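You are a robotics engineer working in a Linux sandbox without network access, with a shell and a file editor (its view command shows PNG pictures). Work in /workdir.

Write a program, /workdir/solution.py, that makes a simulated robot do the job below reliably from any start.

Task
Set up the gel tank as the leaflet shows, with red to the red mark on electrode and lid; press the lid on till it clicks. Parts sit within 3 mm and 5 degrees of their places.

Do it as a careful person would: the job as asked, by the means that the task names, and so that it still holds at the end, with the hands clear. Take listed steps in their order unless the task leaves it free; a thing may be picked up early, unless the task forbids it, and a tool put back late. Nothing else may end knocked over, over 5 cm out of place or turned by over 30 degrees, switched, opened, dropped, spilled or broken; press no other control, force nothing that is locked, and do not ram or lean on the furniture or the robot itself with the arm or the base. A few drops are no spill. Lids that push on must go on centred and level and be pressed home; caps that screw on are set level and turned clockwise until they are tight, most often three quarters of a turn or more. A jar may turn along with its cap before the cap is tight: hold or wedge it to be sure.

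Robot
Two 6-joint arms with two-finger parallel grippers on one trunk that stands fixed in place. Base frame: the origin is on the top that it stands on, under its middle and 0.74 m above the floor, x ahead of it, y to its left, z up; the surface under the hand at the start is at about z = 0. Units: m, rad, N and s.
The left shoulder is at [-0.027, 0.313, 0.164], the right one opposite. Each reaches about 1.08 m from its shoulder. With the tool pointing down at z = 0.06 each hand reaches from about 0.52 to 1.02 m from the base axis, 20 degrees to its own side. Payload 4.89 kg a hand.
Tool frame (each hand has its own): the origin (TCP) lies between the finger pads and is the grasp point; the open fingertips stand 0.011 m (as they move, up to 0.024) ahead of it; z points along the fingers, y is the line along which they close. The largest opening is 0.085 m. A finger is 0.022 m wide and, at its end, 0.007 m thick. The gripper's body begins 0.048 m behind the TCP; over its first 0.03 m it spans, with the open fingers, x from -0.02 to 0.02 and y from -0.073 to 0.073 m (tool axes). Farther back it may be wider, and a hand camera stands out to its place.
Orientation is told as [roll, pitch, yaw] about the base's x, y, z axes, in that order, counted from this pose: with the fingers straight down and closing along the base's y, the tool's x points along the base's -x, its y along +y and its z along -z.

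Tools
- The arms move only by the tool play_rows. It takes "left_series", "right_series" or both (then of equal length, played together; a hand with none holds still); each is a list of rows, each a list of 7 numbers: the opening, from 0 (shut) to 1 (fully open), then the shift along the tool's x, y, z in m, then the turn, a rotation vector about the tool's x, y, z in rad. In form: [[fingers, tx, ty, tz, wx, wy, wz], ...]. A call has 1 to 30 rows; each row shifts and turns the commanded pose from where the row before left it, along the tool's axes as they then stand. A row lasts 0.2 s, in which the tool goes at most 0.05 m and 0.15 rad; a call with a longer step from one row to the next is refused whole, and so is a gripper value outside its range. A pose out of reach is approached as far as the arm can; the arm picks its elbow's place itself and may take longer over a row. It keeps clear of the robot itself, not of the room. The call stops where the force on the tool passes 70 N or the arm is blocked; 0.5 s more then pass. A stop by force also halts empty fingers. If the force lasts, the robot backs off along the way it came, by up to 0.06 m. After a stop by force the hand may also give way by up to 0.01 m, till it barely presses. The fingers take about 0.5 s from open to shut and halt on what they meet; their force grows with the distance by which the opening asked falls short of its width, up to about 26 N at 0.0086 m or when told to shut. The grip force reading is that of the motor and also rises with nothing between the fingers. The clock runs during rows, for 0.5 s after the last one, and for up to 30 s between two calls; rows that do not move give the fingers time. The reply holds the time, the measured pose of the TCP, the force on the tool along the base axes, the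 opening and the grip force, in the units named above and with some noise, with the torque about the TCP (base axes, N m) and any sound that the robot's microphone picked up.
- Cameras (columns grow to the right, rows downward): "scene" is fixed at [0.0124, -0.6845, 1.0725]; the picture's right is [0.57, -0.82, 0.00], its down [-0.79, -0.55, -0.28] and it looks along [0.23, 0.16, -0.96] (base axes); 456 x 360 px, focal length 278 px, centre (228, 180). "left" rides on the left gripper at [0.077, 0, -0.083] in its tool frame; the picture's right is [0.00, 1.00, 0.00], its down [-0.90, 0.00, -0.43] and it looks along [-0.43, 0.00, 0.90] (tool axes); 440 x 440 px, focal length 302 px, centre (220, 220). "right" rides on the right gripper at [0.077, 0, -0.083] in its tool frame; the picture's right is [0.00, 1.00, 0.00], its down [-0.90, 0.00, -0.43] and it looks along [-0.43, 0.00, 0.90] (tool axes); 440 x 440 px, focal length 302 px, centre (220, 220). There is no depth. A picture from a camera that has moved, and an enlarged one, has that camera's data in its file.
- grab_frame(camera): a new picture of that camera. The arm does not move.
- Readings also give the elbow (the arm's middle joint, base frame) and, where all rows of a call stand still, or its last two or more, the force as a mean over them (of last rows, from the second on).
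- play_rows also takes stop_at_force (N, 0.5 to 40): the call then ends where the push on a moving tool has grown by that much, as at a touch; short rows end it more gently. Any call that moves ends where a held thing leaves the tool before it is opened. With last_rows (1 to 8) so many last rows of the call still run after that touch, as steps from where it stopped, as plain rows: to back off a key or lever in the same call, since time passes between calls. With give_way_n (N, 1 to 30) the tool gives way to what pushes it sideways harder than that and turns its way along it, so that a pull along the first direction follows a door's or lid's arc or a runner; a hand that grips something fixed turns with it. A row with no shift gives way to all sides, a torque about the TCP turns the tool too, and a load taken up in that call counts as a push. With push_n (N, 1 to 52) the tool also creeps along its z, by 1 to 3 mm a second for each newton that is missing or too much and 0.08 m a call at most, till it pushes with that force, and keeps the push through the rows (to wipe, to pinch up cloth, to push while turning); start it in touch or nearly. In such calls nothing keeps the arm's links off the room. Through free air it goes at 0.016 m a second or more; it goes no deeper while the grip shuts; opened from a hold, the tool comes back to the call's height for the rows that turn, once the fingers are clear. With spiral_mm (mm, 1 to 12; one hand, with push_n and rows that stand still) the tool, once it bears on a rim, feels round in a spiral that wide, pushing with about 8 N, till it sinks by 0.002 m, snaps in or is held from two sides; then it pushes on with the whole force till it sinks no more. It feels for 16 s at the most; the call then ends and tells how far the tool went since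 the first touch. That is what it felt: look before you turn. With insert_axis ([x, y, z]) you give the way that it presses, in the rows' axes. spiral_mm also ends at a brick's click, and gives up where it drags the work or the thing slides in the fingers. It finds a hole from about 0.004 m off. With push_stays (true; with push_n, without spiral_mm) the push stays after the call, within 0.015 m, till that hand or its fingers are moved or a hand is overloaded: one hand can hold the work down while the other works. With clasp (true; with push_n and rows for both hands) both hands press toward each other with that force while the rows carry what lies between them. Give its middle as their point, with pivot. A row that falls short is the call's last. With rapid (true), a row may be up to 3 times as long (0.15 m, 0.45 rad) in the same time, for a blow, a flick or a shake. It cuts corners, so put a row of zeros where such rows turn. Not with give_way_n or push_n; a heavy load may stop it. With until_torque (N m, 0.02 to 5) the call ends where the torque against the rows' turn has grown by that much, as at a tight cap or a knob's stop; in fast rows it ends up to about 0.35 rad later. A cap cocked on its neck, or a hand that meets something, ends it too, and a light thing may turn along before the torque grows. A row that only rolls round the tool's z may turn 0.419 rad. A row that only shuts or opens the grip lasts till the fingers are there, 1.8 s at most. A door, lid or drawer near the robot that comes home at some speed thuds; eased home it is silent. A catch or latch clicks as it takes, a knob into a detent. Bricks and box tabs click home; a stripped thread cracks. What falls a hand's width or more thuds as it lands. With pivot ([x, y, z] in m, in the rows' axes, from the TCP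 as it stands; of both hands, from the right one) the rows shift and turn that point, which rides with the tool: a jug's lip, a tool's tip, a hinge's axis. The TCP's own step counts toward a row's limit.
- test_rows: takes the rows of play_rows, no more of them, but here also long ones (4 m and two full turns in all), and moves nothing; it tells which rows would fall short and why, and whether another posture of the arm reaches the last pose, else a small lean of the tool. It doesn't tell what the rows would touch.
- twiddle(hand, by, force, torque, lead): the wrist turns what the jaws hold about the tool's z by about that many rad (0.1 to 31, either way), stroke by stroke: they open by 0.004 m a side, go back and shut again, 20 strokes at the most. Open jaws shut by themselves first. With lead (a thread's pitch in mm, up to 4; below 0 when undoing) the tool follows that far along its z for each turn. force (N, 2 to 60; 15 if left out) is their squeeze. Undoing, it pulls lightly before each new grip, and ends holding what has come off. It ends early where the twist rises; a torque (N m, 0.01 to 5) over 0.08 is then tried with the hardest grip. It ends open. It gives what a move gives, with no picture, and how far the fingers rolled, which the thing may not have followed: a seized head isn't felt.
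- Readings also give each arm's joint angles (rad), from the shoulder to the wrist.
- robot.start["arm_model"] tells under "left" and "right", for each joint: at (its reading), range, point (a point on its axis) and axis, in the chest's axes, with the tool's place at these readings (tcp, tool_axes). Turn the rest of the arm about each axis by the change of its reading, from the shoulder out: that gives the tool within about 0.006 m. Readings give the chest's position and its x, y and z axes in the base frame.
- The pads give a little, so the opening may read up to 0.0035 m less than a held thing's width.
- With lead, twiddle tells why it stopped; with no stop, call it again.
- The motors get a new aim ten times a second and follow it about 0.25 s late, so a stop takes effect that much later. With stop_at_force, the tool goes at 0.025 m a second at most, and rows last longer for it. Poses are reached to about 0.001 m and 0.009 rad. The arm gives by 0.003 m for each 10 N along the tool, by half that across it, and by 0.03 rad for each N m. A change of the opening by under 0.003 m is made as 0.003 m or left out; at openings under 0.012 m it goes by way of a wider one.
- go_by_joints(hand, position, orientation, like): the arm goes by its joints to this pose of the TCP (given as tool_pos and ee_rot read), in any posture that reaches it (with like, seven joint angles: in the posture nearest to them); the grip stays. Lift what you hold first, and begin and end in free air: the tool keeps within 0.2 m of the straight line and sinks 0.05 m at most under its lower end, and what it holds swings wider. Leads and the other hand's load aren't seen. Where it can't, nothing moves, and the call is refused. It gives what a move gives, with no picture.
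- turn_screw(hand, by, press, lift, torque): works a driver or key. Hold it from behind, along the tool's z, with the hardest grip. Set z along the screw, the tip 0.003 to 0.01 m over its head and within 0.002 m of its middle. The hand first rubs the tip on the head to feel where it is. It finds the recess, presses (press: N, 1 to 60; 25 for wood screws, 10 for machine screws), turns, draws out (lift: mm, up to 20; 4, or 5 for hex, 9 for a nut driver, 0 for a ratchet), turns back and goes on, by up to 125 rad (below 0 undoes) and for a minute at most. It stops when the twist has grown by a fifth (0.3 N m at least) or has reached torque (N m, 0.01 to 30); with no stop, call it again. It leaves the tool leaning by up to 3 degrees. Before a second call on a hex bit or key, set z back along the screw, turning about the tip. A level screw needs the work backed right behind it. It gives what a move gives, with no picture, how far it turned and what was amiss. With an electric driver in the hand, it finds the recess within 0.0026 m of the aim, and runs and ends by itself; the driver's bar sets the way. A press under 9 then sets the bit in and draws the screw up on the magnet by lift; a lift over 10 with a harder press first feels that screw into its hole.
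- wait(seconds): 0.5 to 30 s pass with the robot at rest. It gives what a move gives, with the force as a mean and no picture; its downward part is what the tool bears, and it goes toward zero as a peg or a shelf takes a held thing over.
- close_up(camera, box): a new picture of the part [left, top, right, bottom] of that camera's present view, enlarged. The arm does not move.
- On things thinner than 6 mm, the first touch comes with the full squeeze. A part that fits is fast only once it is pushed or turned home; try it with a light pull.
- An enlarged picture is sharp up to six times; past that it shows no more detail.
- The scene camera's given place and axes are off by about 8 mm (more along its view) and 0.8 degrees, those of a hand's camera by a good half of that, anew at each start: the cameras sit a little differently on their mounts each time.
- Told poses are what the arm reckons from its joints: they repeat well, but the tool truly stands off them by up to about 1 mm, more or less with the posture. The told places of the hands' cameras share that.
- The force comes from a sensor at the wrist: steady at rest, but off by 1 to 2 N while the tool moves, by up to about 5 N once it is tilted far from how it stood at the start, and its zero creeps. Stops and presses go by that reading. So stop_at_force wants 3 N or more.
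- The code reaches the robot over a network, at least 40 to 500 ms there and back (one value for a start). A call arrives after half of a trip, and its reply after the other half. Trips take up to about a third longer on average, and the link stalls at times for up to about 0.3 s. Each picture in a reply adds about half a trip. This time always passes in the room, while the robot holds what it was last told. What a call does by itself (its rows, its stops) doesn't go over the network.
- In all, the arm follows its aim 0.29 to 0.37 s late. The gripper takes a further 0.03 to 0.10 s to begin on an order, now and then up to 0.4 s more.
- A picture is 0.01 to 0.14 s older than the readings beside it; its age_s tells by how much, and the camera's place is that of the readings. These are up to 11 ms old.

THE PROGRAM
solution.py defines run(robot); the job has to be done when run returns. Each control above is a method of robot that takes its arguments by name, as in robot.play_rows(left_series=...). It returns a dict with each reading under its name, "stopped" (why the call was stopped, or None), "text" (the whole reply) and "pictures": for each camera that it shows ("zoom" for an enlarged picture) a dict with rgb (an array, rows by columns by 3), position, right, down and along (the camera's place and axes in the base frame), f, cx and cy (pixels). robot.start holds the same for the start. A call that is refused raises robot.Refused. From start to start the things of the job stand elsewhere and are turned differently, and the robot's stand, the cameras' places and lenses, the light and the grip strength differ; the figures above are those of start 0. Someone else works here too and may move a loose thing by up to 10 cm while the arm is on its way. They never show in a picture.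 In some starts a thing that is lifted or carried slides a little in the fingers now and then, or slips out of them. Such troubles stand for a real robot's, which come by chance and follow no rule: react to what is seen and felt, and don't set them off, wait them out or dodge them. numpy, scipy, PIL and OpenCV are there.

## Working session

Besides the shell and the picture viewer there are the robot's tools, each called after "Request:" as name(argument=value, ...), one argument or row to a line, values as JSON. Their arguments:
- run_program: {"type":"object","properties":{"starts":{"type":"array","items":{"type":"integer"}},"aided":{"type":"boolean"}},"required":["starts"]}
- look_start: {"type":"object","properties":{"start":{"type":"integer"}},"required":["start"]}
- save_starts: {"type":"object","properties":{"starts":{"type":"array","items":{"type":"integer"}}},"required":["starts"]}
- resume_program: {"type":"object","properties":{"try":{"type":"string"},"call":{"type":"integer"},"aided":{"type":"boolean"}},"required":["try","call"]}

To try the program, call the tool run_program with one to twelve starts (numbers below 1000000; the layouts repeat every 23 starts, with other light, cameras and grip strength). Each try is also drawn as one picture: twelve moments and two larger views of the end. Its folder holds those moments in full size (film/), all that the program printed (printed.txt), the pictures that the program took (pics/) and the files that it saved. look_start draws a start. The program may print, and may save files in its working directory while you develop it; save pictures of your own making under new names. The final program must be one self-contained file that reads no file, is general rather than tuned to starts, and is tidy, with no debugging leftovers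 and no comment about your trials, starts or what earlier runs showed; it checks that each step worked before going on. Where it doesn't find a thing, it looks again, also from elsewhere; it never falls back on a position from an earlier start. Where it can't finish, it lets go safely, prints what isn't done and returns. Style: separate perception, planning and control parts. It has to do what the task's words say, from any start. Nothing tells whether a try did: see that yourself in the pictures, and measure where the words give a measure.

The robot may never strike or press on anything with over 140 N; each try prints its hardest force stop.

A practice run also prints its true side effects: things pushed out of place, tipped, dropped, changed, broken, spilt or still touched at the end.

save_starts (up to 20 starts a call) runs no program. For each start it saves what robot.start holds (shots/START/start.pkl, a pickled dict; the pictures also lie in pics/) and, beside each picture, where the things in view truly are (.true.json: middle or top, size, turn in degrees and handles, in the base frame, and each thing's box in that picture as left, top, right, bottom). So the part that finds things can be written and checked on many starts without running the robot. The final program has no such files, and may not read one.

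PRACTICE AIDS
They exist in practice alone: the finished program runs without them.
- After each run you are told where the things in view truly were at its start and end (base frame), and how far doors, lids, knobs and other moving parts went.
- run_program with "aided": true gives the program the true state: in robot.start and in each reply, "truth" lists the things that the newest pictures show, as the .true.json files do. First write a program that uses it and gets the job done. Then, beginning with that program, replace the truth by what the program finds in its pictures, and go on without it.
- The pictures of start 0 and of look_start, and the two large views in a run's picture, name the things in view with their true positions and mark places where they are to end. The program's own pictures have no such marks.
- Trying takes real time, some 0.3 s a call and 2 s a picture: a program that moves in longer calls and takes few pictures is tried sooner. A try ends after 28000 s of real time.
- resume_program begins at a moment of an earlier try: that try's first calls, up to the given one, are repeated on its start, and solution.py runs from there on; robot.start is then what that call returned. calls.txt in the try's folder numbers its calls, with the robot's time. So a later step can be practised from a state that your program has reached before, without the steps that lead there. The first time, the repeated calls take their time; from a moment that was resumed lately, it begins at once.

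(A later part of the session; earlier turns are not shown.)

```bash
cd /workdir && ls -la . src dev runs | head -100 && wc -l src/* dev/*.py && cat src/00_head.py src/10_geometry.py src/20_parts.py
```

```text
.:
total 68
drwxr-xr-x  8 agent agent  4096 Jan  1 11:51 .
drwxr-xr-x 22 root  root   4096 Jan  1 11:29 ..
drwxr-xr-x  2 agent agent  4096 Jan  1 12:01 dev
drwxr-xr-x  2 agent agent  4096 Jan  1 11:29 pics
drwxr-xr-x  9 agent agent  4096 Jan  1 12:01 runs
drwxr-xr-x 52 agent agent  4096 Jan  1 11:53 shots
-rw-r--r--  1 agent agent 35708 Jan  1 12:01 solution.py
drwxr-xr-x  2 agent agent  4096 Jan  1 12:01 src
drwxr-xr-x  3 agent agent  4096 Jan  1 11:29 start0

dev:
total 5780
drwxr-xr-x 2 agent agent    4096 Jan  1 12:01 .
drwxr-xr-x 8 agent agent    4096 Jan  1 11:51 ..
-rw-r--r-- 1 agent agent    6820 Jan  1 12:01 aided1.py
-rw-r--r-- 1 agent agent    2446 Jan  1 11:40 base0.py
-rw-r--r-- 1 agent agent    1069 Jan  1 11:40 e1.py
-rw-r--r-- 1 agent agent    1317 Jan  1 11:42 e2.py
-rw-r--r-- 1 agent agent    1396 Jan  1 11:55 e3.py
-rw-r--r-- 1 agent agent    2637 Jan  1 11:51 feas.py
-rw-r--r-- 1 agent agent     814 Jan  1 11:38 lay.py
-rw-r--r-- 1 agent agent     943 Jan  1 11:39 leaf.py
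-rw-r--r-- 1 agent agent 2592710 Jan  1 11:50 m.png
-rw-r--r-- 1 agent agent    1815 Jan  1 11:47 m1.py
-rw-r--r-- 1 agent agent 3231498 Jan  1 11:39 m2.png
-rw-r--r-- 1 agent agent     968 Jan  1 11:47 m2.py
-rw-r--r-- 1 agent agent    1886 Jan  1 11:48 m3.py
-rw-r--r-- 1 agent agent    1118 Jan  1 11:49 m4.py
-rw-r--r-- 1 agent agent    1007 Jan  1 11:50 mast.py
-rw-r--r-- 1 agent agent    3767 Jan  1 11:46 meas.py
-rw-r--r-- 1 agent agent     616 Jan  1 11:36 mont.py
-rw-r--r-- 1 agent agent     860 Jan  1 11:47 ortho.py
-rw-r--r-- 1 agent agent    1022 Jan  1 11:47 q.pkl
-rw-r--r-- 1 agent agent    1228 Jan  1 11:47 q2.pkl
-rw-r--r-- 1 agent agent    1353 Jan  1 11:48 q3.pkl
-rw-r--r-- 1 agent agent     394 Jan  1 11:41 showlog.py

runs:
total 36
drwxr-xr-x 9 agent agent 4096 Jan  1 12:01 .
drwxr-xr-x 8 agent agent 4096 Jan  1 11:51 ..
drwxr-xr-x 3 agent agent 4096 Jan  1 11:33 002_start1
drwxr-xr-x 4 agent agent 4096 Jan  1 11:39 004_start1
drwxr-xr-x 4 agent agent 4096 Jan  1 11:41 005_start1
drwxr-xr-x 4 agent agent 4096 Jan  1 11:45 006_start1
drwxr-xr-x 4 agent agent 4096 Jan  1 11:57 008_start1
drwxr-xr-x 4 agent agent 4096 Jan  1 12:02 009_start1
drwxr-xr-x 4 agent agent 4096 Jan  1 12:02 009_start6

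src:
total 48
drwxr-xr-x 2 agent agent  4096 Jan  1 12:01 .
drwxr-xr-x 8 agent agent  4096 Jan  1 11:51 ..
-rw-r--r-- 1 agent agent   223 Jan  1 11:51 00_head.py
-rw-r--r-- 1 agent agent  2057 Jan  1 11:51 10_geometry.py
-rw-r--r-- 1 agent agent  3006 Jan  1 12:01 20_parts.py
-rw-r--r-- 1 agent agent  7023 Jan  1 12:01 40_arm.py
-rw-r--r-- 1 agent agent 13580 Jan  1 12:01 45_planner.py
-rw-r--r-- 1 agent agent  2999 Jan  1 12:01 50_hand.py
   10 src/00_head.py
   77 src/10_geometry.py
   82 src/20_parts.py
  141 src/40_arm.py
  267 src/45_planner.py
   80 src/50_hand.py
  107 dev/aided1.py
   50 dev/base0.py
   27 dev/e1.py
   25 dev/e2.py
   29 dev/e3.py
   44 dev/feas.py
   13 dev/lay.py
   17 dev/leaf.py
   29 dev/m1.py
   18 dev/m2.py
   41 dev/m3.py
   18 dev/m4.py
   19 dev/mast.py
   64 dev/meas.py
   12 dev/mont.py
   13 dev/ortho.py
    8 dev/showlog.py
 1191 total
"""Sets up a gel tank: electrodes, carrier, casting gates, combs and lid."""

import itertools
from dataclasses import dataclass, field

import cv2
import numpy as np
from scipy.spatial.transform import Rotation

MM = 1e-3


# ---------------------------------------------------------------------------
# Geometry
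# ---------------------------------------------------------------------------

def rot(axis, angle):
    """Turn about the x, y or z axis (0, 1, 2); a list of angles gives a stack."""
    angle = np.asarray(angle, float)
    c, s = np.cos(angle), np.sin(angle)
    i, j = (axis + 1) % 3, (axis + 2) % 3
    m = np.zeros(angle.shape + (3, 3))
    m[..., axis, axis] = 1.0
    m[..., i, i], m[..., j, j], m[..., j, i], m[..., i, j] = c, c, s, -s
    return m


def frame(position=(0.0, 0.0, 0.0), axes=np.eye(3)):
    m = np.eye(4)
    m[:3, :3], m[:3, 3] = axes, position
    return m


def flat_frame(x, y, yaw=0.0, z=0.0):
    return frame((x, y, z), rot(2, yaw))


def turned(axis, angle):
    return frame(axes=rot(axis, angle))


def twist_frame(twist):
    """Frame from a shift and a rotation vector."""
    return frame(twist[:3], cv2.Rodrigues(np.array(twist[3:], float))[0])


def turn_vector(axes):
    return Rotation.from_matrix(axes).as_rotvec()


def inverse(m):
    return frame(-m[:3, :3].T @ m[:3, 3], m[:3, :3].T)


def carry(m, points):
    return np.asarray(points) @ m[:3, :3].T + m[:3, 3]


def raised(m, height):
    return frame((0.0, 0.0, height)) @ m


def yaw_of(m):
    return np.arctan2(m[1, 0], m[0, 0])


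def wrap(angle):
    return (angle + np.pi) % (2 * np.pi) - np.pi


def unit(v):
    return v / (np.linalg.norm(v, axis=-1, keepdims=True) + 1e-12)


def apart(a, b):
    """Distance and angle between two frames."""
    return (np.linalg.norm(a[:3, 3] - b[:3, 3]),
            np.linalg.norm(turn_vector(a[:3, :3].T @ b[:3, :3])))


def between(a, b, step, turn):
    """Frames on the straight way from a (left out) to b."""
    distance, angle = apart(a, b)
    count = int(max(1, np.ceil(distance / step), np.ceil(angle / turn)))
    spin = turn_vector(a[:3, :3].T @ b[:3, :3])
    return [frame(a[:3, 3] + (b[:3, 3] - a[:3, 3]) * t, a[:3, :3] @ cv2.Rodrigues(spin * t)[0])
            for t in np.arange(1, count + 1) / count]


# ---------------------------------------------------------------------------
# The things of the job. Each has its origin under its middle and z up; the
# tank's and the lid's x points to the red end, a plate's x through its faces.
# ---------------------------------------------------------------------------

def block(x, y, z):
    """A box as (middle, half sizes) from ranges in mm; one number n is -n..n."""
    spans = np.array([(-s, s) if np.isscalar(s) else sorted(s) for s in (x, y, z)]) * MM
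    return spans.mean(axis=1), (spans[:, 1] - spans[:, 0]) / 2


@dataclass(frozen=True, eq=False)
class Grip:
    axis: int           # the part's axis along which the fingers close
    width: float
    top: float          # height of the top of what is gripped
    depth: float        # how far the fingertips reach down from there
    opening: float


@dataclass(frozen=True, eq=False)
class Shape:
    bounds: tuple
    colour: str = None
    grip: Grip = None
    entry: float = 0.0  # how far over its seat the part first meets its guides
    keyed: bool = False


def electrode(colour):
    return Shape(block(4, 28, (0, 67)), colour, Grip(0, 0.008, 0.052, 0.015, 0.026), 0.034)


def comb(colour):
    return Shape(block(2.5, 28, (0, 44)), colour, Grip(0, 0.005, 0.044, 0.017, 0.019), 0.030)


GATE = Shape(block(3, 28, (0, 42)), "orange", Grip(0, 0.006, 0.042, 0.018, 0.022), 0.022)
SHAPES = {
    "tank": Shape(block(125, 50, (0, 48)), keyed=True),
    "plate rack": Shape(block(87, 31, (0, 16))),
    "comb rack": Shape(block(72, 31, (0, 36))),
    "red electrode": electrode("red"),
    "black electrode": electrode("black"),
    "carrier": Shape(block(50, 28, (0, 36)), None, Grip(1, 0.056, 0.036, 0.011, 0.074), 0.022),
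    "first gate": GATE,
    "second gate": GATE,
    "purple comb": comb("purple"),
    "yellow comb": comb("yellow"),
    "green comb": comb("green"),
    "lid": Shape(block(111, 37, (0, 64)), None, Grip(1, 0.014, 0.064, 0.016, 0.040), 0.010, True),
}

# The leaflet's steps in their order: each part, what takes it, and its seat there (x, z).
SEATS = {
    "red electrode": ("tank", 0.098, 0.014),
    "black electrode": ("tank", -0.098, 0.014),
    "carrier": ("tank", 0.0, 0.026),
    "first gate": ("tank", 0.0573, 0.026),
    "second gate": ("tank", -0.0573, 0.026),
    "purple comb": ("tank", 0.028, 0.032),
    "yellow comb": ("tank", 0.0, 0.032),
    "green comb": ("tank", -0.028, 0.032),
    "lid": ("tank", 0.0, 0.040),
}

# The leaflet's origin is the middle of its lower front edge; y points to its back.
LEAFLET_WIDTH, LEAFLET_DEPTH, LEAFLET_TOP = 0.42, 0.193, (0.155, 0.265)

# A hand camera in its tool's frame, with x to the picture's right and z along the view.
HAND_CAMERA = frame((0.077, 0.0, -0.083), rot(1, -0.4458) @ rot(2, np.pi / 2))


def finger_reach(gap):
    """How far the fingertips stand ahead of the TCP at an opening."""
    return 0.0243 - 0.0133 * ((gap - 0.015) / 0.070) ** 2


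def half_turn(m):
    return m @ turned(2, np.pi)
```

```bash
cd /workdir && cat src/40_arm.py src/45_planner.py
```

```text
# ---------------------------------------------------------------------------
# Planning: the arms and what they must keep clear of
# ---------------------------------------------------------------------------

DOWN = np.diag([-1.0, 1.0, -1.0])       # tool axes with the fingers straight down
UPPER_ARM, FOREARM, WRIST, OFFSET, TOOL = 0.425, 0.392, 0.100, 0.134, 0.242


def beads(start, end, radius, count):
    """A capsule as a row of spheres (x, y, z, radius)."""
    return np.c_[np.linspace(start, end, count), np.full(count, radius)]


def hand_beads(gap):
    """Spheres round the gripper and its camera, in the tool's frame."""
    rows = [beads((0, 0, -0.26), (0, 0, -0.085), 0.041, 7),
            beads((0.045, 0, -0.110), (0.080, 0, -0.100), 0.028, 2)]
    for s in (-1, 1):
        rows += [beads((0, s * (gap / 2 + 0.012), -0.025),
                       (0, s * (gap / 4 + 0.031), -0.075), 0.020, 3)]
    for s, x in itertools.product((-1, 1), (-0.006, 0.006)):
        rows += [beads((x, s * (gap / 2 + 0.005), -0.005),
                       (x, s * (gap / 2 + 0.004), finger_reach(gap) - 0.005), 0.005, 2)]
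    return np.vstack(rows)


class Arm:
    """Kinematics of one arm; a posture is its six joint angles."""

    def __init__(self, hand, start):
        model = start["arm_model"][hand]
        self.hand = hand
        self.side = 1.0 if hand == "right" else -1.0
        self.shoulder = np.array(start["chest position"]) + model["point"][0]
        self.low, self.high = np.delete(np.array(model["range"]), 2, axis=0).T

    def _links(self, q):
        """Heading of the arm's plane; elbow, wrist and tool in that plane's axes."""
        heading = rot(2, self.side * q[:, 0])
        pitch = rot(1, q[:, 1] + q[:, 2] - q[:, 3])
        elbow = UPPER_ARM * rot(1, q[:, 1])[:, :, 2]
        wrist = elbow + FOREARM * rot(1, q[:, 1] + q[:, 2])[:, :, 2]
        axes = (pitch @ rot(0, -self.side * (q[:, 4] - np.pi / 2))
                @ rot(2, -self.side * q[:, 5]) @ DOWN)
        tcp = wrist + (0, self.side * OFFSET, 0) + WRIST * pitch[:, :, 0] + TOOL * axes[:, :, 2]
        return heading, elbow, wrist, pitch[:, :, 0], tcp, axes

    def tools(self, q):
        """Tool frames of a list of postures."""
        heading, _, _, _, tcp, axes = self._links(np.atleast_2d(q))
        m = np.tile(np.eye(4), (len(tcp), 1, 1))
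        m[:, :3, :3] = heading @ axes
        m[:, :3, 3] = self.shoulder + np.einsum("nij,nj->ni", heading, tcp)
        return m

    def postures(self, tools):
        """Postures for a list of tool frames; NaN where out of reach."""
        tools = np.array(tools).reshape(-1, 4, 4)
        w = tools[:, :3, 3] - TOOL * tools[:, :3, 2] - self.shoulder
        radius = np.hypot(w[:, 0], w[:, 1])
        with np.errstate(invalid="ignore", divide="ignore"):
            heading = wrap(np.arctan2(w[:, 1], w[:, 0]) - np.arcsin(self.side * OFFSET / radius))
            m = rot(2, -heading) @ tools[:, :3, :3] @ DOWN
            pitch = np.arctan2(m[:, 0, 2], m[:, 2, 2])
            roll = -np.arcsin(np.clip(m[:, 1, 2], -1, 1))
            spin = np.arctan2(m[:, 1, 0], m[:, 1, 1])
            r = np.sqrt(radius ** 2 - OFFSET ** 2) - WRIST * np.cos(pitch)
            z = w[:, 2] + WRIST * np.sin(pitch)
            elbow = np.arccos((r * r + z * z - UPPER_ARM ** 2 - FOREARM ** 2)
                              / (2 * UPPER_ARM * FOREARM))
            lift = np.arctan2(r, z) - np.arctan2(FOREARM * np.sin(elbow),
                                                 UPPER_ARM + FOREARM * np.cos(elbow))
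        return np.c_[self.side * heading, lift, elbow, lift + elbow - pitch,
                     np.pi / 2 - self.side * roll, -self.side * spin]

    def slack(self, q):
        """Angle left to the nearest joint limit or straight wrist; -1 out of reach."""
        room = np.minimum(q - self.low, self.high - q).min(axis=1)
        room = np.minimum(room, np.pi / 2 - 0.3 - np.abs(q[:, 4] - np.pi / 2))
        return np.nan_to_num(room, nan=-1.0)

    def body(self, q, extra):
        """Spheres round the arm in each posture, by link; extra rides with the tool."""
        heading, elbow, wrist, out, tcp, axes = self._links(np.atleast_2d(q))
        zero, side = np.zeros_like(elbow), np.array([0.0, self.side, 0.0])

        def capsule(start, end, radius, count):
            t = np.linspace(0, 1, count)[:, None]
            return start[:, None] * (1 - t) + end[:, None] * t, np.full(count, radius)

        links = {
            "foot": [capsule(zero - (0, 0, 0.13), zero + (0, 0, 0.02), 0.063, 5),
                     capsule(zero + 0.05 * side, zero + 0.158 * side, 0.061, 4)],
            "upper": [capsule(0.1 * elbow + 0.138 * side, 0.92 * elbow + 0.138 * side, 0.051, 11),
                      capsule(elbow + 0.02 * side, elbow + 0.147 * side, 0.059, 4)],
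            "fore": [capsule(0.9 * elbow + 0.1 * wrist + 0.007 * side,
                             0.07 * elbow + 0.93 * wrist + 0.007 * side, 0.042, 11)],
            "wrist": [capsule(wrist - 0.013 * side, wrist + 0.127 * side, 0.042, 5),
                      capsule(wrist + OFFSET * side - 0.02 * out,
                              wrist + OFFSET * side + 0.07 * out, 0.042, 3)],
            "hand": [(tcp[:, None] + extra[:, :3] @ axes.transpose(0, 2, 1), extra[:, 3])],
        }
        return {name: (self.shoulder + np.concatenate([c for c, _ in rows], axis=1)
                       @ heading.transpose(0, 2, 1), np.concatenate([r for _, r in rows]))
                for name, rows in links.items()}


def join(*groups):
    return np.concatenate([c for c, _ in groups], axis=1), np.concatenate([r for _, r in groups])


def gap_between(a, b):
    """Least distance between two groups of spheres, for each posture."""
    square = ((a[0] ** 2).sum(-1)[:, :, None] + (b[0] ** 2).sum(-1)[:, None, :]
              - 2 * a[0] @ b[0].transpose(0, 2, 1))
    return (np.sqrt(np.maximum(square, 0)) - a[1][:, None] - b[1]).min(axis=(1, 2))


def gap_to_box(group, pose, half):
    d = np.abs(carry(inverse(pose), group[0])) - half
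    return (np.linalg.norm(np.maximum(d, 0), axis=-1)
            + np.minimum(d.max(axis=-1), 0) - group[1]).min(axis=1)


def gap_to_leaflet(group, pose):
    """Distance to the leaflet's stand, a prism with a sloping front."""
    p = carry(inverse(pose), group[0])
    corners = np.array([(0.0, 0.0), LEAFLET_TOP, (LEAFLET_DEPTH, 0.0)])
    nearest, inside = np.inf, True
    for a, b in zip(corners[:-1], corners[1:]):
        d, along = p[..., 1:] - a, b - a
        t = np.clip(d @ along / (along @ along), 0, 1)
        nearest = np.minimum(nearest, np.linalg.norm(d - t[..., None] * along, axis=-1))
        inside = inside & (d @ (-along[1], along[0]) < 0)
    across = np.abs(p[..., 0]) - LEAFLET_WIDTH / 2
    section = np.where(inside, -nearest, nearest)
    distance = (np.hypot(np.maximum(section, 0), np.maximum(across, 0))
                + np.minimum(np.maximum(section, across), 0))
    return (distance - group[1]).min(axis=1)


MAST = np.vstack([beads((-0.01, 0, 0.05), (-0.16, 0, 0.80), 0.06, 13),
                  beads((0, -0.02, 0.08), (0, 0.02, 0.08), 0.09, 2),
                  beads((-0.16, 0, 0.85), (-0.08, 0, 1.0), 0.12, 3)])
UNSEEN_HEIGHT = 0.29    # nothing on the bench is taller
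ROOMY = 0.035           # more clearance than this earns nothing
TIGHT = 0.006           # less clearance than this rules a pose out
HOVER = 0.014           # height of a part over its guides while it is lined up


def load_beads(shape, in_tool):
    """Spheres that fill a held part, in the tool's frame."""
    middle, half = shape.bounds
    radius = np.clip(half.min(), 0.008, 0.014)
    inner = np.maximum(half - 0.8 * radius, 0)
    grid = itertools.product(*(np.linspace(-h, h, int(np.ceil(h / 0.013)) + 1) for h in inner))
    centres = carry(in_tool, middle + np.array(list(grid)))
    return np.c_[centres, np.full(len(centres), radius)]


def grasp_frame(grip, flip, tilt):
    """The tool in the part's frame, tilted about the line along which it closes."""
    tip = grip.top - grip.depth + 0.011 * abs(np.sin(tilt))
    return (flat_frame(0, 0, flip + (1 - grip.axis) * np.pi / 2, tip) @ turned(1, tilt)
            @ frame((0, 0, finger_reach(grip.width)), DOWN))


@dataclass
class Move:
    """One way to take a part and set it down."""
    hand: str
    grasp: np.ndarray   # the tool in the part's frame
    lift: float
    goal: np.ndarray    # the part's frame at the end
    merit: float


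class Planner:
    """Finds grasps, viewpoints and paths among the things whose places are known."""

    def __init__(self, hands, places):
        self.hands, self.places = hands, places
        self.arms = {name: hand.arm for name, hand in hands.items()}
        self.random = np.random.default_rng(0)

    def other_arm(self, name):
        other = self.hands["left" if name == "right" else "right"]
        return join(*other.arm.body(other.posture, hand_beads(other.gap)).values())

    def clearance(self, name, q, gap, load=None, ignore=(), low=False, alone=False):
        """Free space round an arm in each posture; -1 where the joints can't take it.

        Things in ignore may be touched by the hand; with low it may near the bench.
        """
        arm, q = self.arms[name], np.atleast_2d(q)
        result = np.full(len(q), -1.0)
        valid = arm.slack(q) > 0.04
        if not valid.any():
            return result
        extra = hand_beads(gap) if load is None else np.vstack([hand_beads(gap), load])
        body = arm.body(q[valid], extra)
        hand, outer = body["hand"], join(body["hand"], body["wrist"], body["fore"])
        moving = join(outer, body["upper"])
        plain = (hand[0][:, 4:], hand[1][4:])
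        gaps = [gap_between(join(hand, body["wrist"]), body["foot"]),
                gap_between(hand, body["upper"]), gap_between(plain, body["fore"]),
                gap_between(moving, (MAST[None, :, :3], MAST[:, 3]))]
        other = self.other_arm(name)
        gaps.append(gap_between(moving, (other[0][:, :9], other[1][:9]) if alone else other) - 0.015)
        above = (outer[0][..., 2] - outer[1]).min(axis=1)
        bulky = outer[1] > 0.025
        gaps.append((outer[0][:, bulky, 2] - outer[1][bulky]).min(axis=1) if low else above)
        if "leaflet" in self.places:
            gaps.append(gap_to_leaflet(moving, self.places["leaflet"]))
        else:
            gaps.append(above - UNSEEN_HEIGHT + ROOMY)
        for thing, pose in self.places.items():
            if thing in SHAPES and thing not in ignore:
                middle, half = SHAPES[thing].bounds
                gaps.append(gap_to_box(hand, pose @ frame(middle), half))
        result[valid] = np.min(gaps, axis=0)
        return result

    def room(self, name, tools, gap, **options):
        return self.clearance(name, self.arms[name].postures(tools), gap, **options)

    def path(self, name, goal, gap, load=None, ignore=()):
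        """Tool frames that lead to the goal clear of everything, or None."""
        arm, start = self.arms[name], self.hands[name].posture
        end = arm.postures(goal)[0]
        ends = self.clearance(name, [start, end], gap, load, ignore)
        if ends[1] < 0:
            return None

        def sweep(stops):
            legs = [np.linspace(a, b, int(np.abs(b - a).max() / 0.035) + 2)[1:]
                    for a, b in zip(stops[:-1], stops[1:])]
            return np.vstack(legs)

        def cost(stops):
            q = sweep(stops)
            spots = arm.tools(q)[:, :3, 3]
            from_start = np.linalg.norm(spots - arm.tools(start)[0, :3, 3], axis=1)
            from_end = np.linalg.norm(spots - goal[:3, 3], axis=1)
            due = np.minimum(ends[0] + 0.25 * from_start, ends[1] + 0.25 * from_end)
            room = self.clearance(name, q, gap, load, ignore)
            if (room < np.minimum(due - 0.003, TIGHT)).any():
                return np.inf
            short = np.max(np.minimum(due, ROOMY) - room).clip(0.003) - 0.003
            return 60 * short + 0.004 * len(q) + np.linalg.norm(np.diff(spots, axis=0), axis=1).sum()

        def over(q, height):
            return arm.postures(raised(arm.tools(q)[0], height))[0]

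        def drawn_in(q, height):
            """The posture with the hand raised, and nearer to the shoulder if need be."""
            tool = raised(arm.tools(q)[0], height)
            inward = unit((arm.shoulder - tool[:3, 3]) * (1, 1, 0))
            options = arm.postures([frame(inward * d) @ tool for d in np.arange(0, 0.3, 0.02)])
            return options[np.argmax(arm.slack(options) > 0.05)]

        routes = [[start, end]]
        for a, b in ((0.04, 0), (0, 0.04), (0.04, 0.04), (0.1, 0.1), (0.1, 0), (0, 0.1),
                     (0.2, 0.2), (0.2, 0), (0, 0.2), (0.32, 0.32), (0.32, 0), (0, 0.32)):
            routes.append([start, drawn_in(start, a), drawn_in(end, b), end])
        best, least = None, np.inf
        for count in itertools.count():
            if count < len(routes):
                stops = routes[count]
            elif least < 3.0 or count > 120:
                break
            else:
                a, b = drawn_in(start, self.random.uniform(0, 0.2)), drawn_in(end, self.random.uniform(0, 0.2))
                via = a + (b - a) * self.random.uniform(0.2, 0.8)
                stops = [start, a, via + self.random.normal(0, (0.3, 0.3, 0.4, 0.3, 0.1, 0.4)), b, end]
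            if np.isfinite(stops).all():
                value = cost(stops)
                if value < least:
                    best, least = stops, value
                if count == 0 and value < 0.25:
                    break
        if best is None:
            return None
        tools, kept = arm.tools(sweep(best)), [self.hands[name].aim]
        for tool, following in zip(tools[:-1], tools[1:]):
            distance, angle = apart(kept[-1], following)
            if distance > 0.045 or angle > 0.14:
                kept.append(tool)
        return kept[1:] + [goal]

    def neighbours(self, pose):
        """Names of the things that stand in or hold whatever is at this pose."""
        found = set()
        for holder in ("tank", "plate rack", "comb rack"):
            if holder in self.places:
                def within(m):
                    middle, half = SHAPES[holder].bounds
                    return (np.abs(carry(inverse(self.places[holder]), m[:3, 3]))[:2] < half[:2]).all()
                if within(pose):
                    found |= {thing for thing, m in self.places.items() if within(m)}
        return found

    def moves(self, thing, goals, hands):
        """Ways to bring a part to one of the goals, the best first."""
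        shape, pose = SHAPES[thing], self.places[thing]
        grip, found = shape.grip, []
        at_start = self.neighbours(pose) | {thing}
        for name, flip, tilt in itertools.product(hands, (0, np.pi), np.radians(TILTS)):
            grasp = grasp_frame(grip, flip, tilt)
            load, pick = load_beads(shape, inverse(grasp)), pose @ grasp
            lifts = (0.0, 0.025, 0.05, 0.08)
            room = self.room(name, [raised(pick, h) for h in lifts], grip.opening, load=load,
                             ignore=at_start, low=True, alone=True)
            if room[:3].min() < TIGHT:
                continue
            lift = lifts[3] if room[3] >= min(room[:3].min(), ROOMY) else lifts[2]
            for goal in goals:
                stops = [raised(goal @ grasp, h * (shape.entry + HOVER + 0.01)) for h in (0, 0.5, 1)]
                there = self.room(name, stops, grip.opening, load=load, low=True, alone=True,
                                  ignore=self.neighbours(goal) | {thing})
                least = min(room[:3].min(), there.min())
                if least >= TIGHT:
                    q = self.arms[name].postures([pick, stops[0]])
                    merit = (min(least, ROOMY) - 0.025 * abs(tilt)
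                             + 0.06 * min(self.arms[name].slack(q).min(), 0.3)
                             - 0.0006 * np.abs(q[0] - q[1]).max()
                             - 0.0003 * np.abs(q[0] - self.hands[name].posture).max())
                    found.append(Move(name, grasp, lift, goal, merit))
        return sorted(found, key=lambda move: -move.merit)

    def sight(self, name, tools, points):
        """Which points the hand's camera sees from each tool frame."""
        arm, tools = self.arms[name], np.array(tools).reshape(-1, 4, 4)
        cameras = tools @ HAND_CAMERA
        rays = points[None] - cameras[:, None, :3, 3]
        local = rays @ cameras[:, :3, :3]
        u, v = (local[..., i] / np.maximum(local[..., 2], 1e-3) for i in (0, 1))
        seen = (np.abs(u) < 0.68) & (np.abs(v) < 0.68) & ((v < 0.13) | (np.abs(u) < 0.32))
        body = arm.body(arm.postures(tools), hand_beads(0.085))
        length, rays = np.linalg.norm(rays, axis=-1), unit(rays)
        for centres, radii in (body["foot"], body["upper"], self.other_arm(name),
                               (MAST[None, :, :3], MAST[:, 3] - 0.02)):
            towards = centres - cameras[:, None, :3, 3]
            along = rays @ towards.transpose(0, 2, 1)
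            near = (towards ** 2).sum(-1)[:, None] - along ** 2 < radii ** 2
            seen &= ~(near & (along > 0) & (along < length[..., None])).any(axis=2)
        if "leaflet" in self.places:
            for t in np.linspace(0.3, 0.95, 8):
                spots = cameras[:, None, :3, 3] + rays * (length * t)[..., None]
                gaps = gap_to_leaflet((spots.reshape(-1, 1, 3), 0.0), self.places["leaflet"])
                seen &= gaps.reshape(seen.shape) > 0.003
        return seen

    def viewpoints(self, name, target, points, distance, like, gap=0.085, **options):
        """Tool frames that show the points round a target, those most like a frame first."""
        arm = self.arms[name]
        tools = [like]
        for yaw, pitch, roll, far in itertools.product(
                yaw_of(like @ frame(axes=DOWN)) + np.radians(np.arange(0, 360, 30)),
                (0.45, 0.2, 0.0, -0.2), (0.0, 0.3, -0.3), (1.0, 1.35)):
            tools.append(looking_at(target, distance * far, rot(2, yaw) @ rot(1, pitch) @ rot(0, roll) @ DOWN))
        tools = np.array(tools)
        room = self.room(name, tools, gap, **options)
        tools, room = tools[room > 2 * TIGHT], room[room > 2 * TIGHT]
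        if not len(tools):
            return []
        cost = (np.array([0.1 * a + 0.5 * d for d, a in (apart(like, tool) for tool in tools)])
                + 1.5 * (1 - self.sight(name, tools, points).mean(axis=1))
                + 8 * (ROOMY - np.minimum(room, ROOMY))
                + 0.5 * (0.25 - np.minimum(arm.slack(arm.postures(tools)), 0.25)))
        return list(tools[np.argsort(cost)])

    def lookouts(self, name, cells, weights, used):
        """High tool frames, those that show most of the weighted cells first."""
        arm, tools = self.arms[name], []
        for heading, reach, spin, pitch in itertools.product(
                np.radians(np.arange(-125, 126, 25)), (0.30, 0.45, 0.60),
                (0.0, 1.4, -1.4, 2.8, -2.8), (0.45, 0.2)):
            spot = arm.shoulder * (1, 1, 0) + rot(2, heading) @ (reach, arm.side * OFFSET, 0.43)
            tools.append(frame(spot, rot(2, heading + spin) @ rot(1, pitch) @ DOWN))
        tools = np.array(tools)
        tools = tools[self.room(name, tools, 0.085) > ROOMY]
        if not len(tools):
            return []
        cameras = (tools @ HAND_CAMERA)[:, :3, 3]
        steep = unit(cameras[:, None] - cells[None])[..., 2]
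        gain = (self.sight(name, tools, cells) * np.clip((steep - 0.72) / 0.12, 0, 1)) @ weights
        gain /= 1 + 0.06 * np.abs(arm.postures(tools) - self.hands[name].posture).max(axis=1)
        for spot in used:
            gain *= np.clip(np.linalg.norm(cameras - spot, axis=1) / 0.12, 0.1, 1)
        return [(gain[i], tools[i]) for i in np.argsort(-gain)[:5]]

    def rests(self, name):
        """Tool frames at which an idle arm is out of the way."""
        arm = self.arms[name]
        return [frame(arm.shoulder * (1, 1, 0) + rot(2, heading) @ (0.42, arm.side * OFFSET, 0.45),
                      rot(2, heading) @ DOWN) for heading in -arm.side * np.radians((35, 15, 55, 0))]


TILTS = (0, 8, -8, 16, -16, 24, -24, 30, -30)


def looking_at(target, distance, axes):
    """The tool frame with these axes whose camera has the target in its picture's middle."""
    camera = frame(axes=axes) @ HAND_CAMERA
    return frame(target - distance * camera[:3, 2] - camera[:3, 3], axes)
```

```bash
cd /workdir && cat src/50_hand.py dev/aided1.py
```

```text
# ---------------------------------------------------------------------------
# Control
# ---------------------------------------------------------------------------

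FULL_OPENING = 0.085


class Hand:
    """Drives one arm and keeps track of the pose that it was last told."""

    def __init__(self, robot, name, readings):
        self.robot, self.name, self.readings = robot, name, readings
        self.arm = Arm(name, robot.start)
        self.aim = self.pose
        self.opening = self.gap

    def read(self, key):
        return np.array(self.readings[f"{self.name}_{key}"])

    @property
    def pose(self):
        return frame(self.read("tool_pos"), Rotation.from_euler("xyz", self.read("ee_rot")).as_matrix() @ DOWN)

    @property
    def posture(self):
        return np.delete(self.read("joint angles"), 2)

    @property
    def gap(self):
        return float(self.read("finger_gap"))

    @property
    def force(self):
        return self.read("ft_force")

    def play(self, tools, **options):
        """Goes through the tool frames, one a row; returns why it stopped short, or None."""
        for first in range(0, len(tools), 30):
            batch = [self.aim] + list(tools[first:first + 30])
            steps = [inverse(a) @ b for a, b in zip(batch[:-1], batch[1:])]
            rows = [[min(self.opening / FULL_OPENING, 1.0), *step[:3, 3].tolist(),
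                     *turn_vector(step[:3, :3]).tolist()] for step in steps]
            reply = self.robot.play_rows(**{self.name + "_series": rows}, **options)
            self.readings.update(reply)
            self._follow_up(batch, reply["stopped"])
            if reply["stopped"]:
                return reply["stopped"]
        return None

    def _follow_up(self, batch, stopped):
        """Works out where the aim now lies, from the rows and the measured pose."""
        pose, aim = self.pose, batch[-1]
        if stopped:
            line = [m for a, b in zip(batch[:-1], batch[1:]) for m in [a] + between(a, b, 0.0003, 0.004)]
            aim = min(line, key=lambda m: np.dot(apart(m, pose), (1.0, 0.1)))
        distance, angle = apart(aim, pose)
        pressing = np.linalg.norm(self.force) > 6.0
        if not pressing and (distance > 0.003 or angle > 0.025):
            aim = pose
        elif not pressing and not stopped and len(batch) > 4:
            aim = aim @ twist_frame(0.15 * np.r_[(inverse(aim) @ pose)[:3, 3], turn_vector((inverse(aim) @ pose)[:3, :3])])
        self.aim = aim

    def line(self, goal, step=0.02, **options):
        return self.play(between(self.aim, goal, step, 0.1), **options)

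    def follow(self, tools):
        frames = [self.aim]
        for tool in tools:
            frames += between(frames[-1], tool, 0.048, 0.145)
        return self.play(frames[1:])

    def set_opening(self, opening):
        self.opening = opening
        self.play([self.aim] * 2)

    def wait(self, seconds=0.5):
        self.readings.update(self.robot.wait(seconds=seconds))

import pickle,time,json
NAMES={'gel tank':'tank','gel carrier':'carrier','black electrode plate':'black electrode','red electrode plate':'red electrode','purple well comb':'purple comb','yellow well comb':'yellow comb','green well comb':'green comb','safety lid':'lid','gel tank leaflet':'leaflet'}
def run(robot):
    readings=dict(robot.start);hands={n:Hand(robot,n,readings) for n in('left','right')}
    places={};done=set();LOG=[];pl=Planner(hands,places)
    def absorb(truth):
        gates=[t for t in truth if t['name']=='casting gate']
        for t in truth:
            n=NAMES.get(t['name'])
            if t['name']=='casting gate':
                if len(gates)==2 and 'first gate' not in places: n='first gate' if t is gates[0] else 'second gate'
                else: continue
            if n is None or n in done: continue
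            m=flat_frame(*t['centre'][:2],np.radians(t['yaw']),t['foot_top_z'][0])
            if n=='leaflet': m=m@frame((0,-.0965,0))
            if n in places and apart(m,places[n])[0]>.003: print('MOVED',n,places[n][:3,3].round(3),m[:3,3],t['tilt'])
            places[n]=m
    def snap(tag,cam,box=None):
        o=robot.close_up(camera=cam,box=box) if box else robot.grab_frame(camera=cam)
        P=o['pictures']['zoom' if box else cam]
        LOG.append(dict(tag=tag,cam=cam,pic=P,truth=o.get('truth'),readings={k:v for k,v in readings.items() if k not in('pictures','truth','text','arm_model')},places=dict(places)))
        absorb(o.get('truth',[]));return P
    def go(h,goal,load=None,ignore=()):
        t=time.time();p=pl.path(h.name,goal,h.gap,load,ignore)
        if p is None: print('NO PATH');return 'nopath'
        t=time.time()-t
        s=h.follow(p)
        d=apart(h.pose,goal)
        if s or d[0]>.002 or t>3: print('  go',len(p),'plan %.1fs'%t,np.round(d,4),s)
        return s
    try:
        S=robot.start['pictures']['scene'];focus=S['position']-S['along']*S['position'][2]/S['along'][2]
        main='left' if focus[1]>0 else 'right';h=hands[main];idle=hands['left' if main=='right' else 'right']
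        for k in hands.values():
            if k.pose[2,3]<.38: k.line(raised(k.aim,.38-k.pose[2,3]),.04)
        for r in pl.rests(idle.name):
            if go(idle,r) is None: break
        g=np.stack(np.meshgrid(np.arange(-.05,1.1,.06),np.arange(-1.3,1.3,.06),[.03]),-1).reshape(-1,3)
        w=np.exp(-(np.linalg.norm((g-focus)[:,:2],axis=1)/.5)**4)*(np.linalg.norm((g-h.arm.shoulder)[:,:2],axis=1)<1.0)
        g,w=g[w>.02],w[w>.02];used=[]
        for i in range(3):
            t=time.time();L=pl.lookouts(main,g,w,used);print('lookout',L[0][0],L[0][1][:3,3].round(2),'%.1fs'%(time.time()-t))
            for _,tool in L:
                if go(h,tool) is None: break
            w=w*np.where(pl.sight(main,tool,g)[0],.15,1);used.append((tool@HAND_CAMERA)[:3,3])
            snap('survey',main)
            if i!=1: snap('scene','scene')
            for b in ([0,0,240,240],[200,0,440,240],[100,200,340,440]): snap('surveyz',main,b)
        absorb(robot.start['truth'])
        print(sorted(places))
        tank=places['tank'];c=tank[:3,3]+(0,0,.02);pts=carry(tank,[(x,y,.02) for x in(-.12,0,.12) for y in(-.05,.05)])
        head=h.arm.side*h.arm.postures(frame(c+(0,0,.15),DOWN))[0,0]
        for dy,pitch in((-1.9,.1),(0,.3),(1.9,0)):
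            like=looking_at(c,.26,rot(2,head+dy)@rot(1,pitch)@DOWN)
            for v in pl.viewpoints(main,c,pts,.26,like)[:4]:
                if go(h,v) is None: break
            snap('calib',main)
        for thing,(host,x,z) in SEATS.items():
            shape=SHAPES[thing];grip=shape.grip
            def goals():
                g=places['tank']@frame((x,0,z));return [g] if shape.keyed else [g,half_turn(g)]
            for attempt in range(3):
                t=time.time();M=pl.moves(thing,goals(),[main])
                if not M: break
                m=M[0];pose=places[thing];pick=pose@m.grasp
                c=carry(pose,(0,0,grip.top*.8));mid,half=shape.bounds
                pts=carry(pose,[(a*half[0],b*half[1],grip.top*.8) for a in(-1,0,1) for b in(-1,1)])
                dist=.27 if thing=='lid' else .2
                for v in pl.viewpoints(main,c,pts,dist,looking_at(c,dist,pick[:3,:3]))[:4]:
                    if go(h,v) is None: break
                P=snap('look '+thing,main)
                if apart(pose,places[thing])[0]<.003: break
            if not M: print('NO MOVE',thing);continue
            print(thing,'tilt',np.degrees(np.arccos(-m.grasp[2,2])).round(),'lift',m.lift,'merit',round(m.merit,3),'t',readings['clock'])
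            k=int(302*(np.hypot(*half[:2])+.025)/dist);snap('lookz '+thing,main,[220-k,220-k,220+k,220+k])
            pick=places[thing]@m.grasp
            h.opening=grip.opening
            go(h,raised(pick,.04),ignore=pl.neighbours(places[thing])|{thing})
            s=h.line(pick,.01,stop_at_force=8)
            h.set_opening(0.0);print('  grip',h.gap,h.read('gripper_force'),h.force,s)
            snap('gripped '+thing,main)
            s=h.line(raised(h.aim,m.lift),.015);print('  lifted',h.gap,h.force,s)
            if s: print(readings['text'][:300]);snap('lost',main);snap('lost','scene');break
            done.add(thing);near=pl.neighbours(places[thing]);del places[thing]
            load=load_beads(shape,inverse(m.grasp))
            def goal(): return min(goals(),key=lambda g:apart(g,m.goal)[1])
            s=go(h,raised(goal()@m.grasp,shape.entry+HOVER),load,pl.neighbours(goal()))
            if s: print(readings['text'][:300]);snap('lost',main);snap('lost','scene');break
            snap('hover '+thing,main);snap('hoverz '+thing,main,[130,150,310,330])
            h.line(raised(goal()@m.grasp,shape.entry+HOVER))
            f0=h.force
            s=h.line(raised(goal()@m.grasp,-.003),.005,stop_at_force=10)
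            print('  inserted',((inverse(goal())@h.pose@inverse(m.grasp))[:3,3]*1e3).round(1),h.force-f0,h.gap,s and s[:40])
            if thing=='lid':
                for i in range(6):
                    s=h.line(raised(h.aim,-.003),.002);print('  press',((inverse(goal())@h.pose@inverse(m.grasp))[:3,3]*1e3).round(1),h.force-f0,h.gap,s,[(k,v) for k,v in readings.items() if 'sound' in k or 'heard' in k])
                    if 'click' in readings['text'] or h.force[2]>50: print(readings['text'][-300:]);break
                h.line(h.pose)
            h.set_opening(grip.opening)
            h.line(raised(h.aim,.07),.015)
            places[thing]=goal()
            snap('placed '+thing,main)
            print('  truth',[(t['name'],t['centre'],t['yaw'],t['tilt']) for t in LOG[-1]['truth'] if np.linalg.norm(t['centre'][:2]-goal()[:2,3])<.012],'want',goal()[:3,3].round(4))
        h.line(raised(h.aim,.05),.03);snap('end',main)
    finally:
        pickle.dump(LOG,open('log.pkl','wb'))
```

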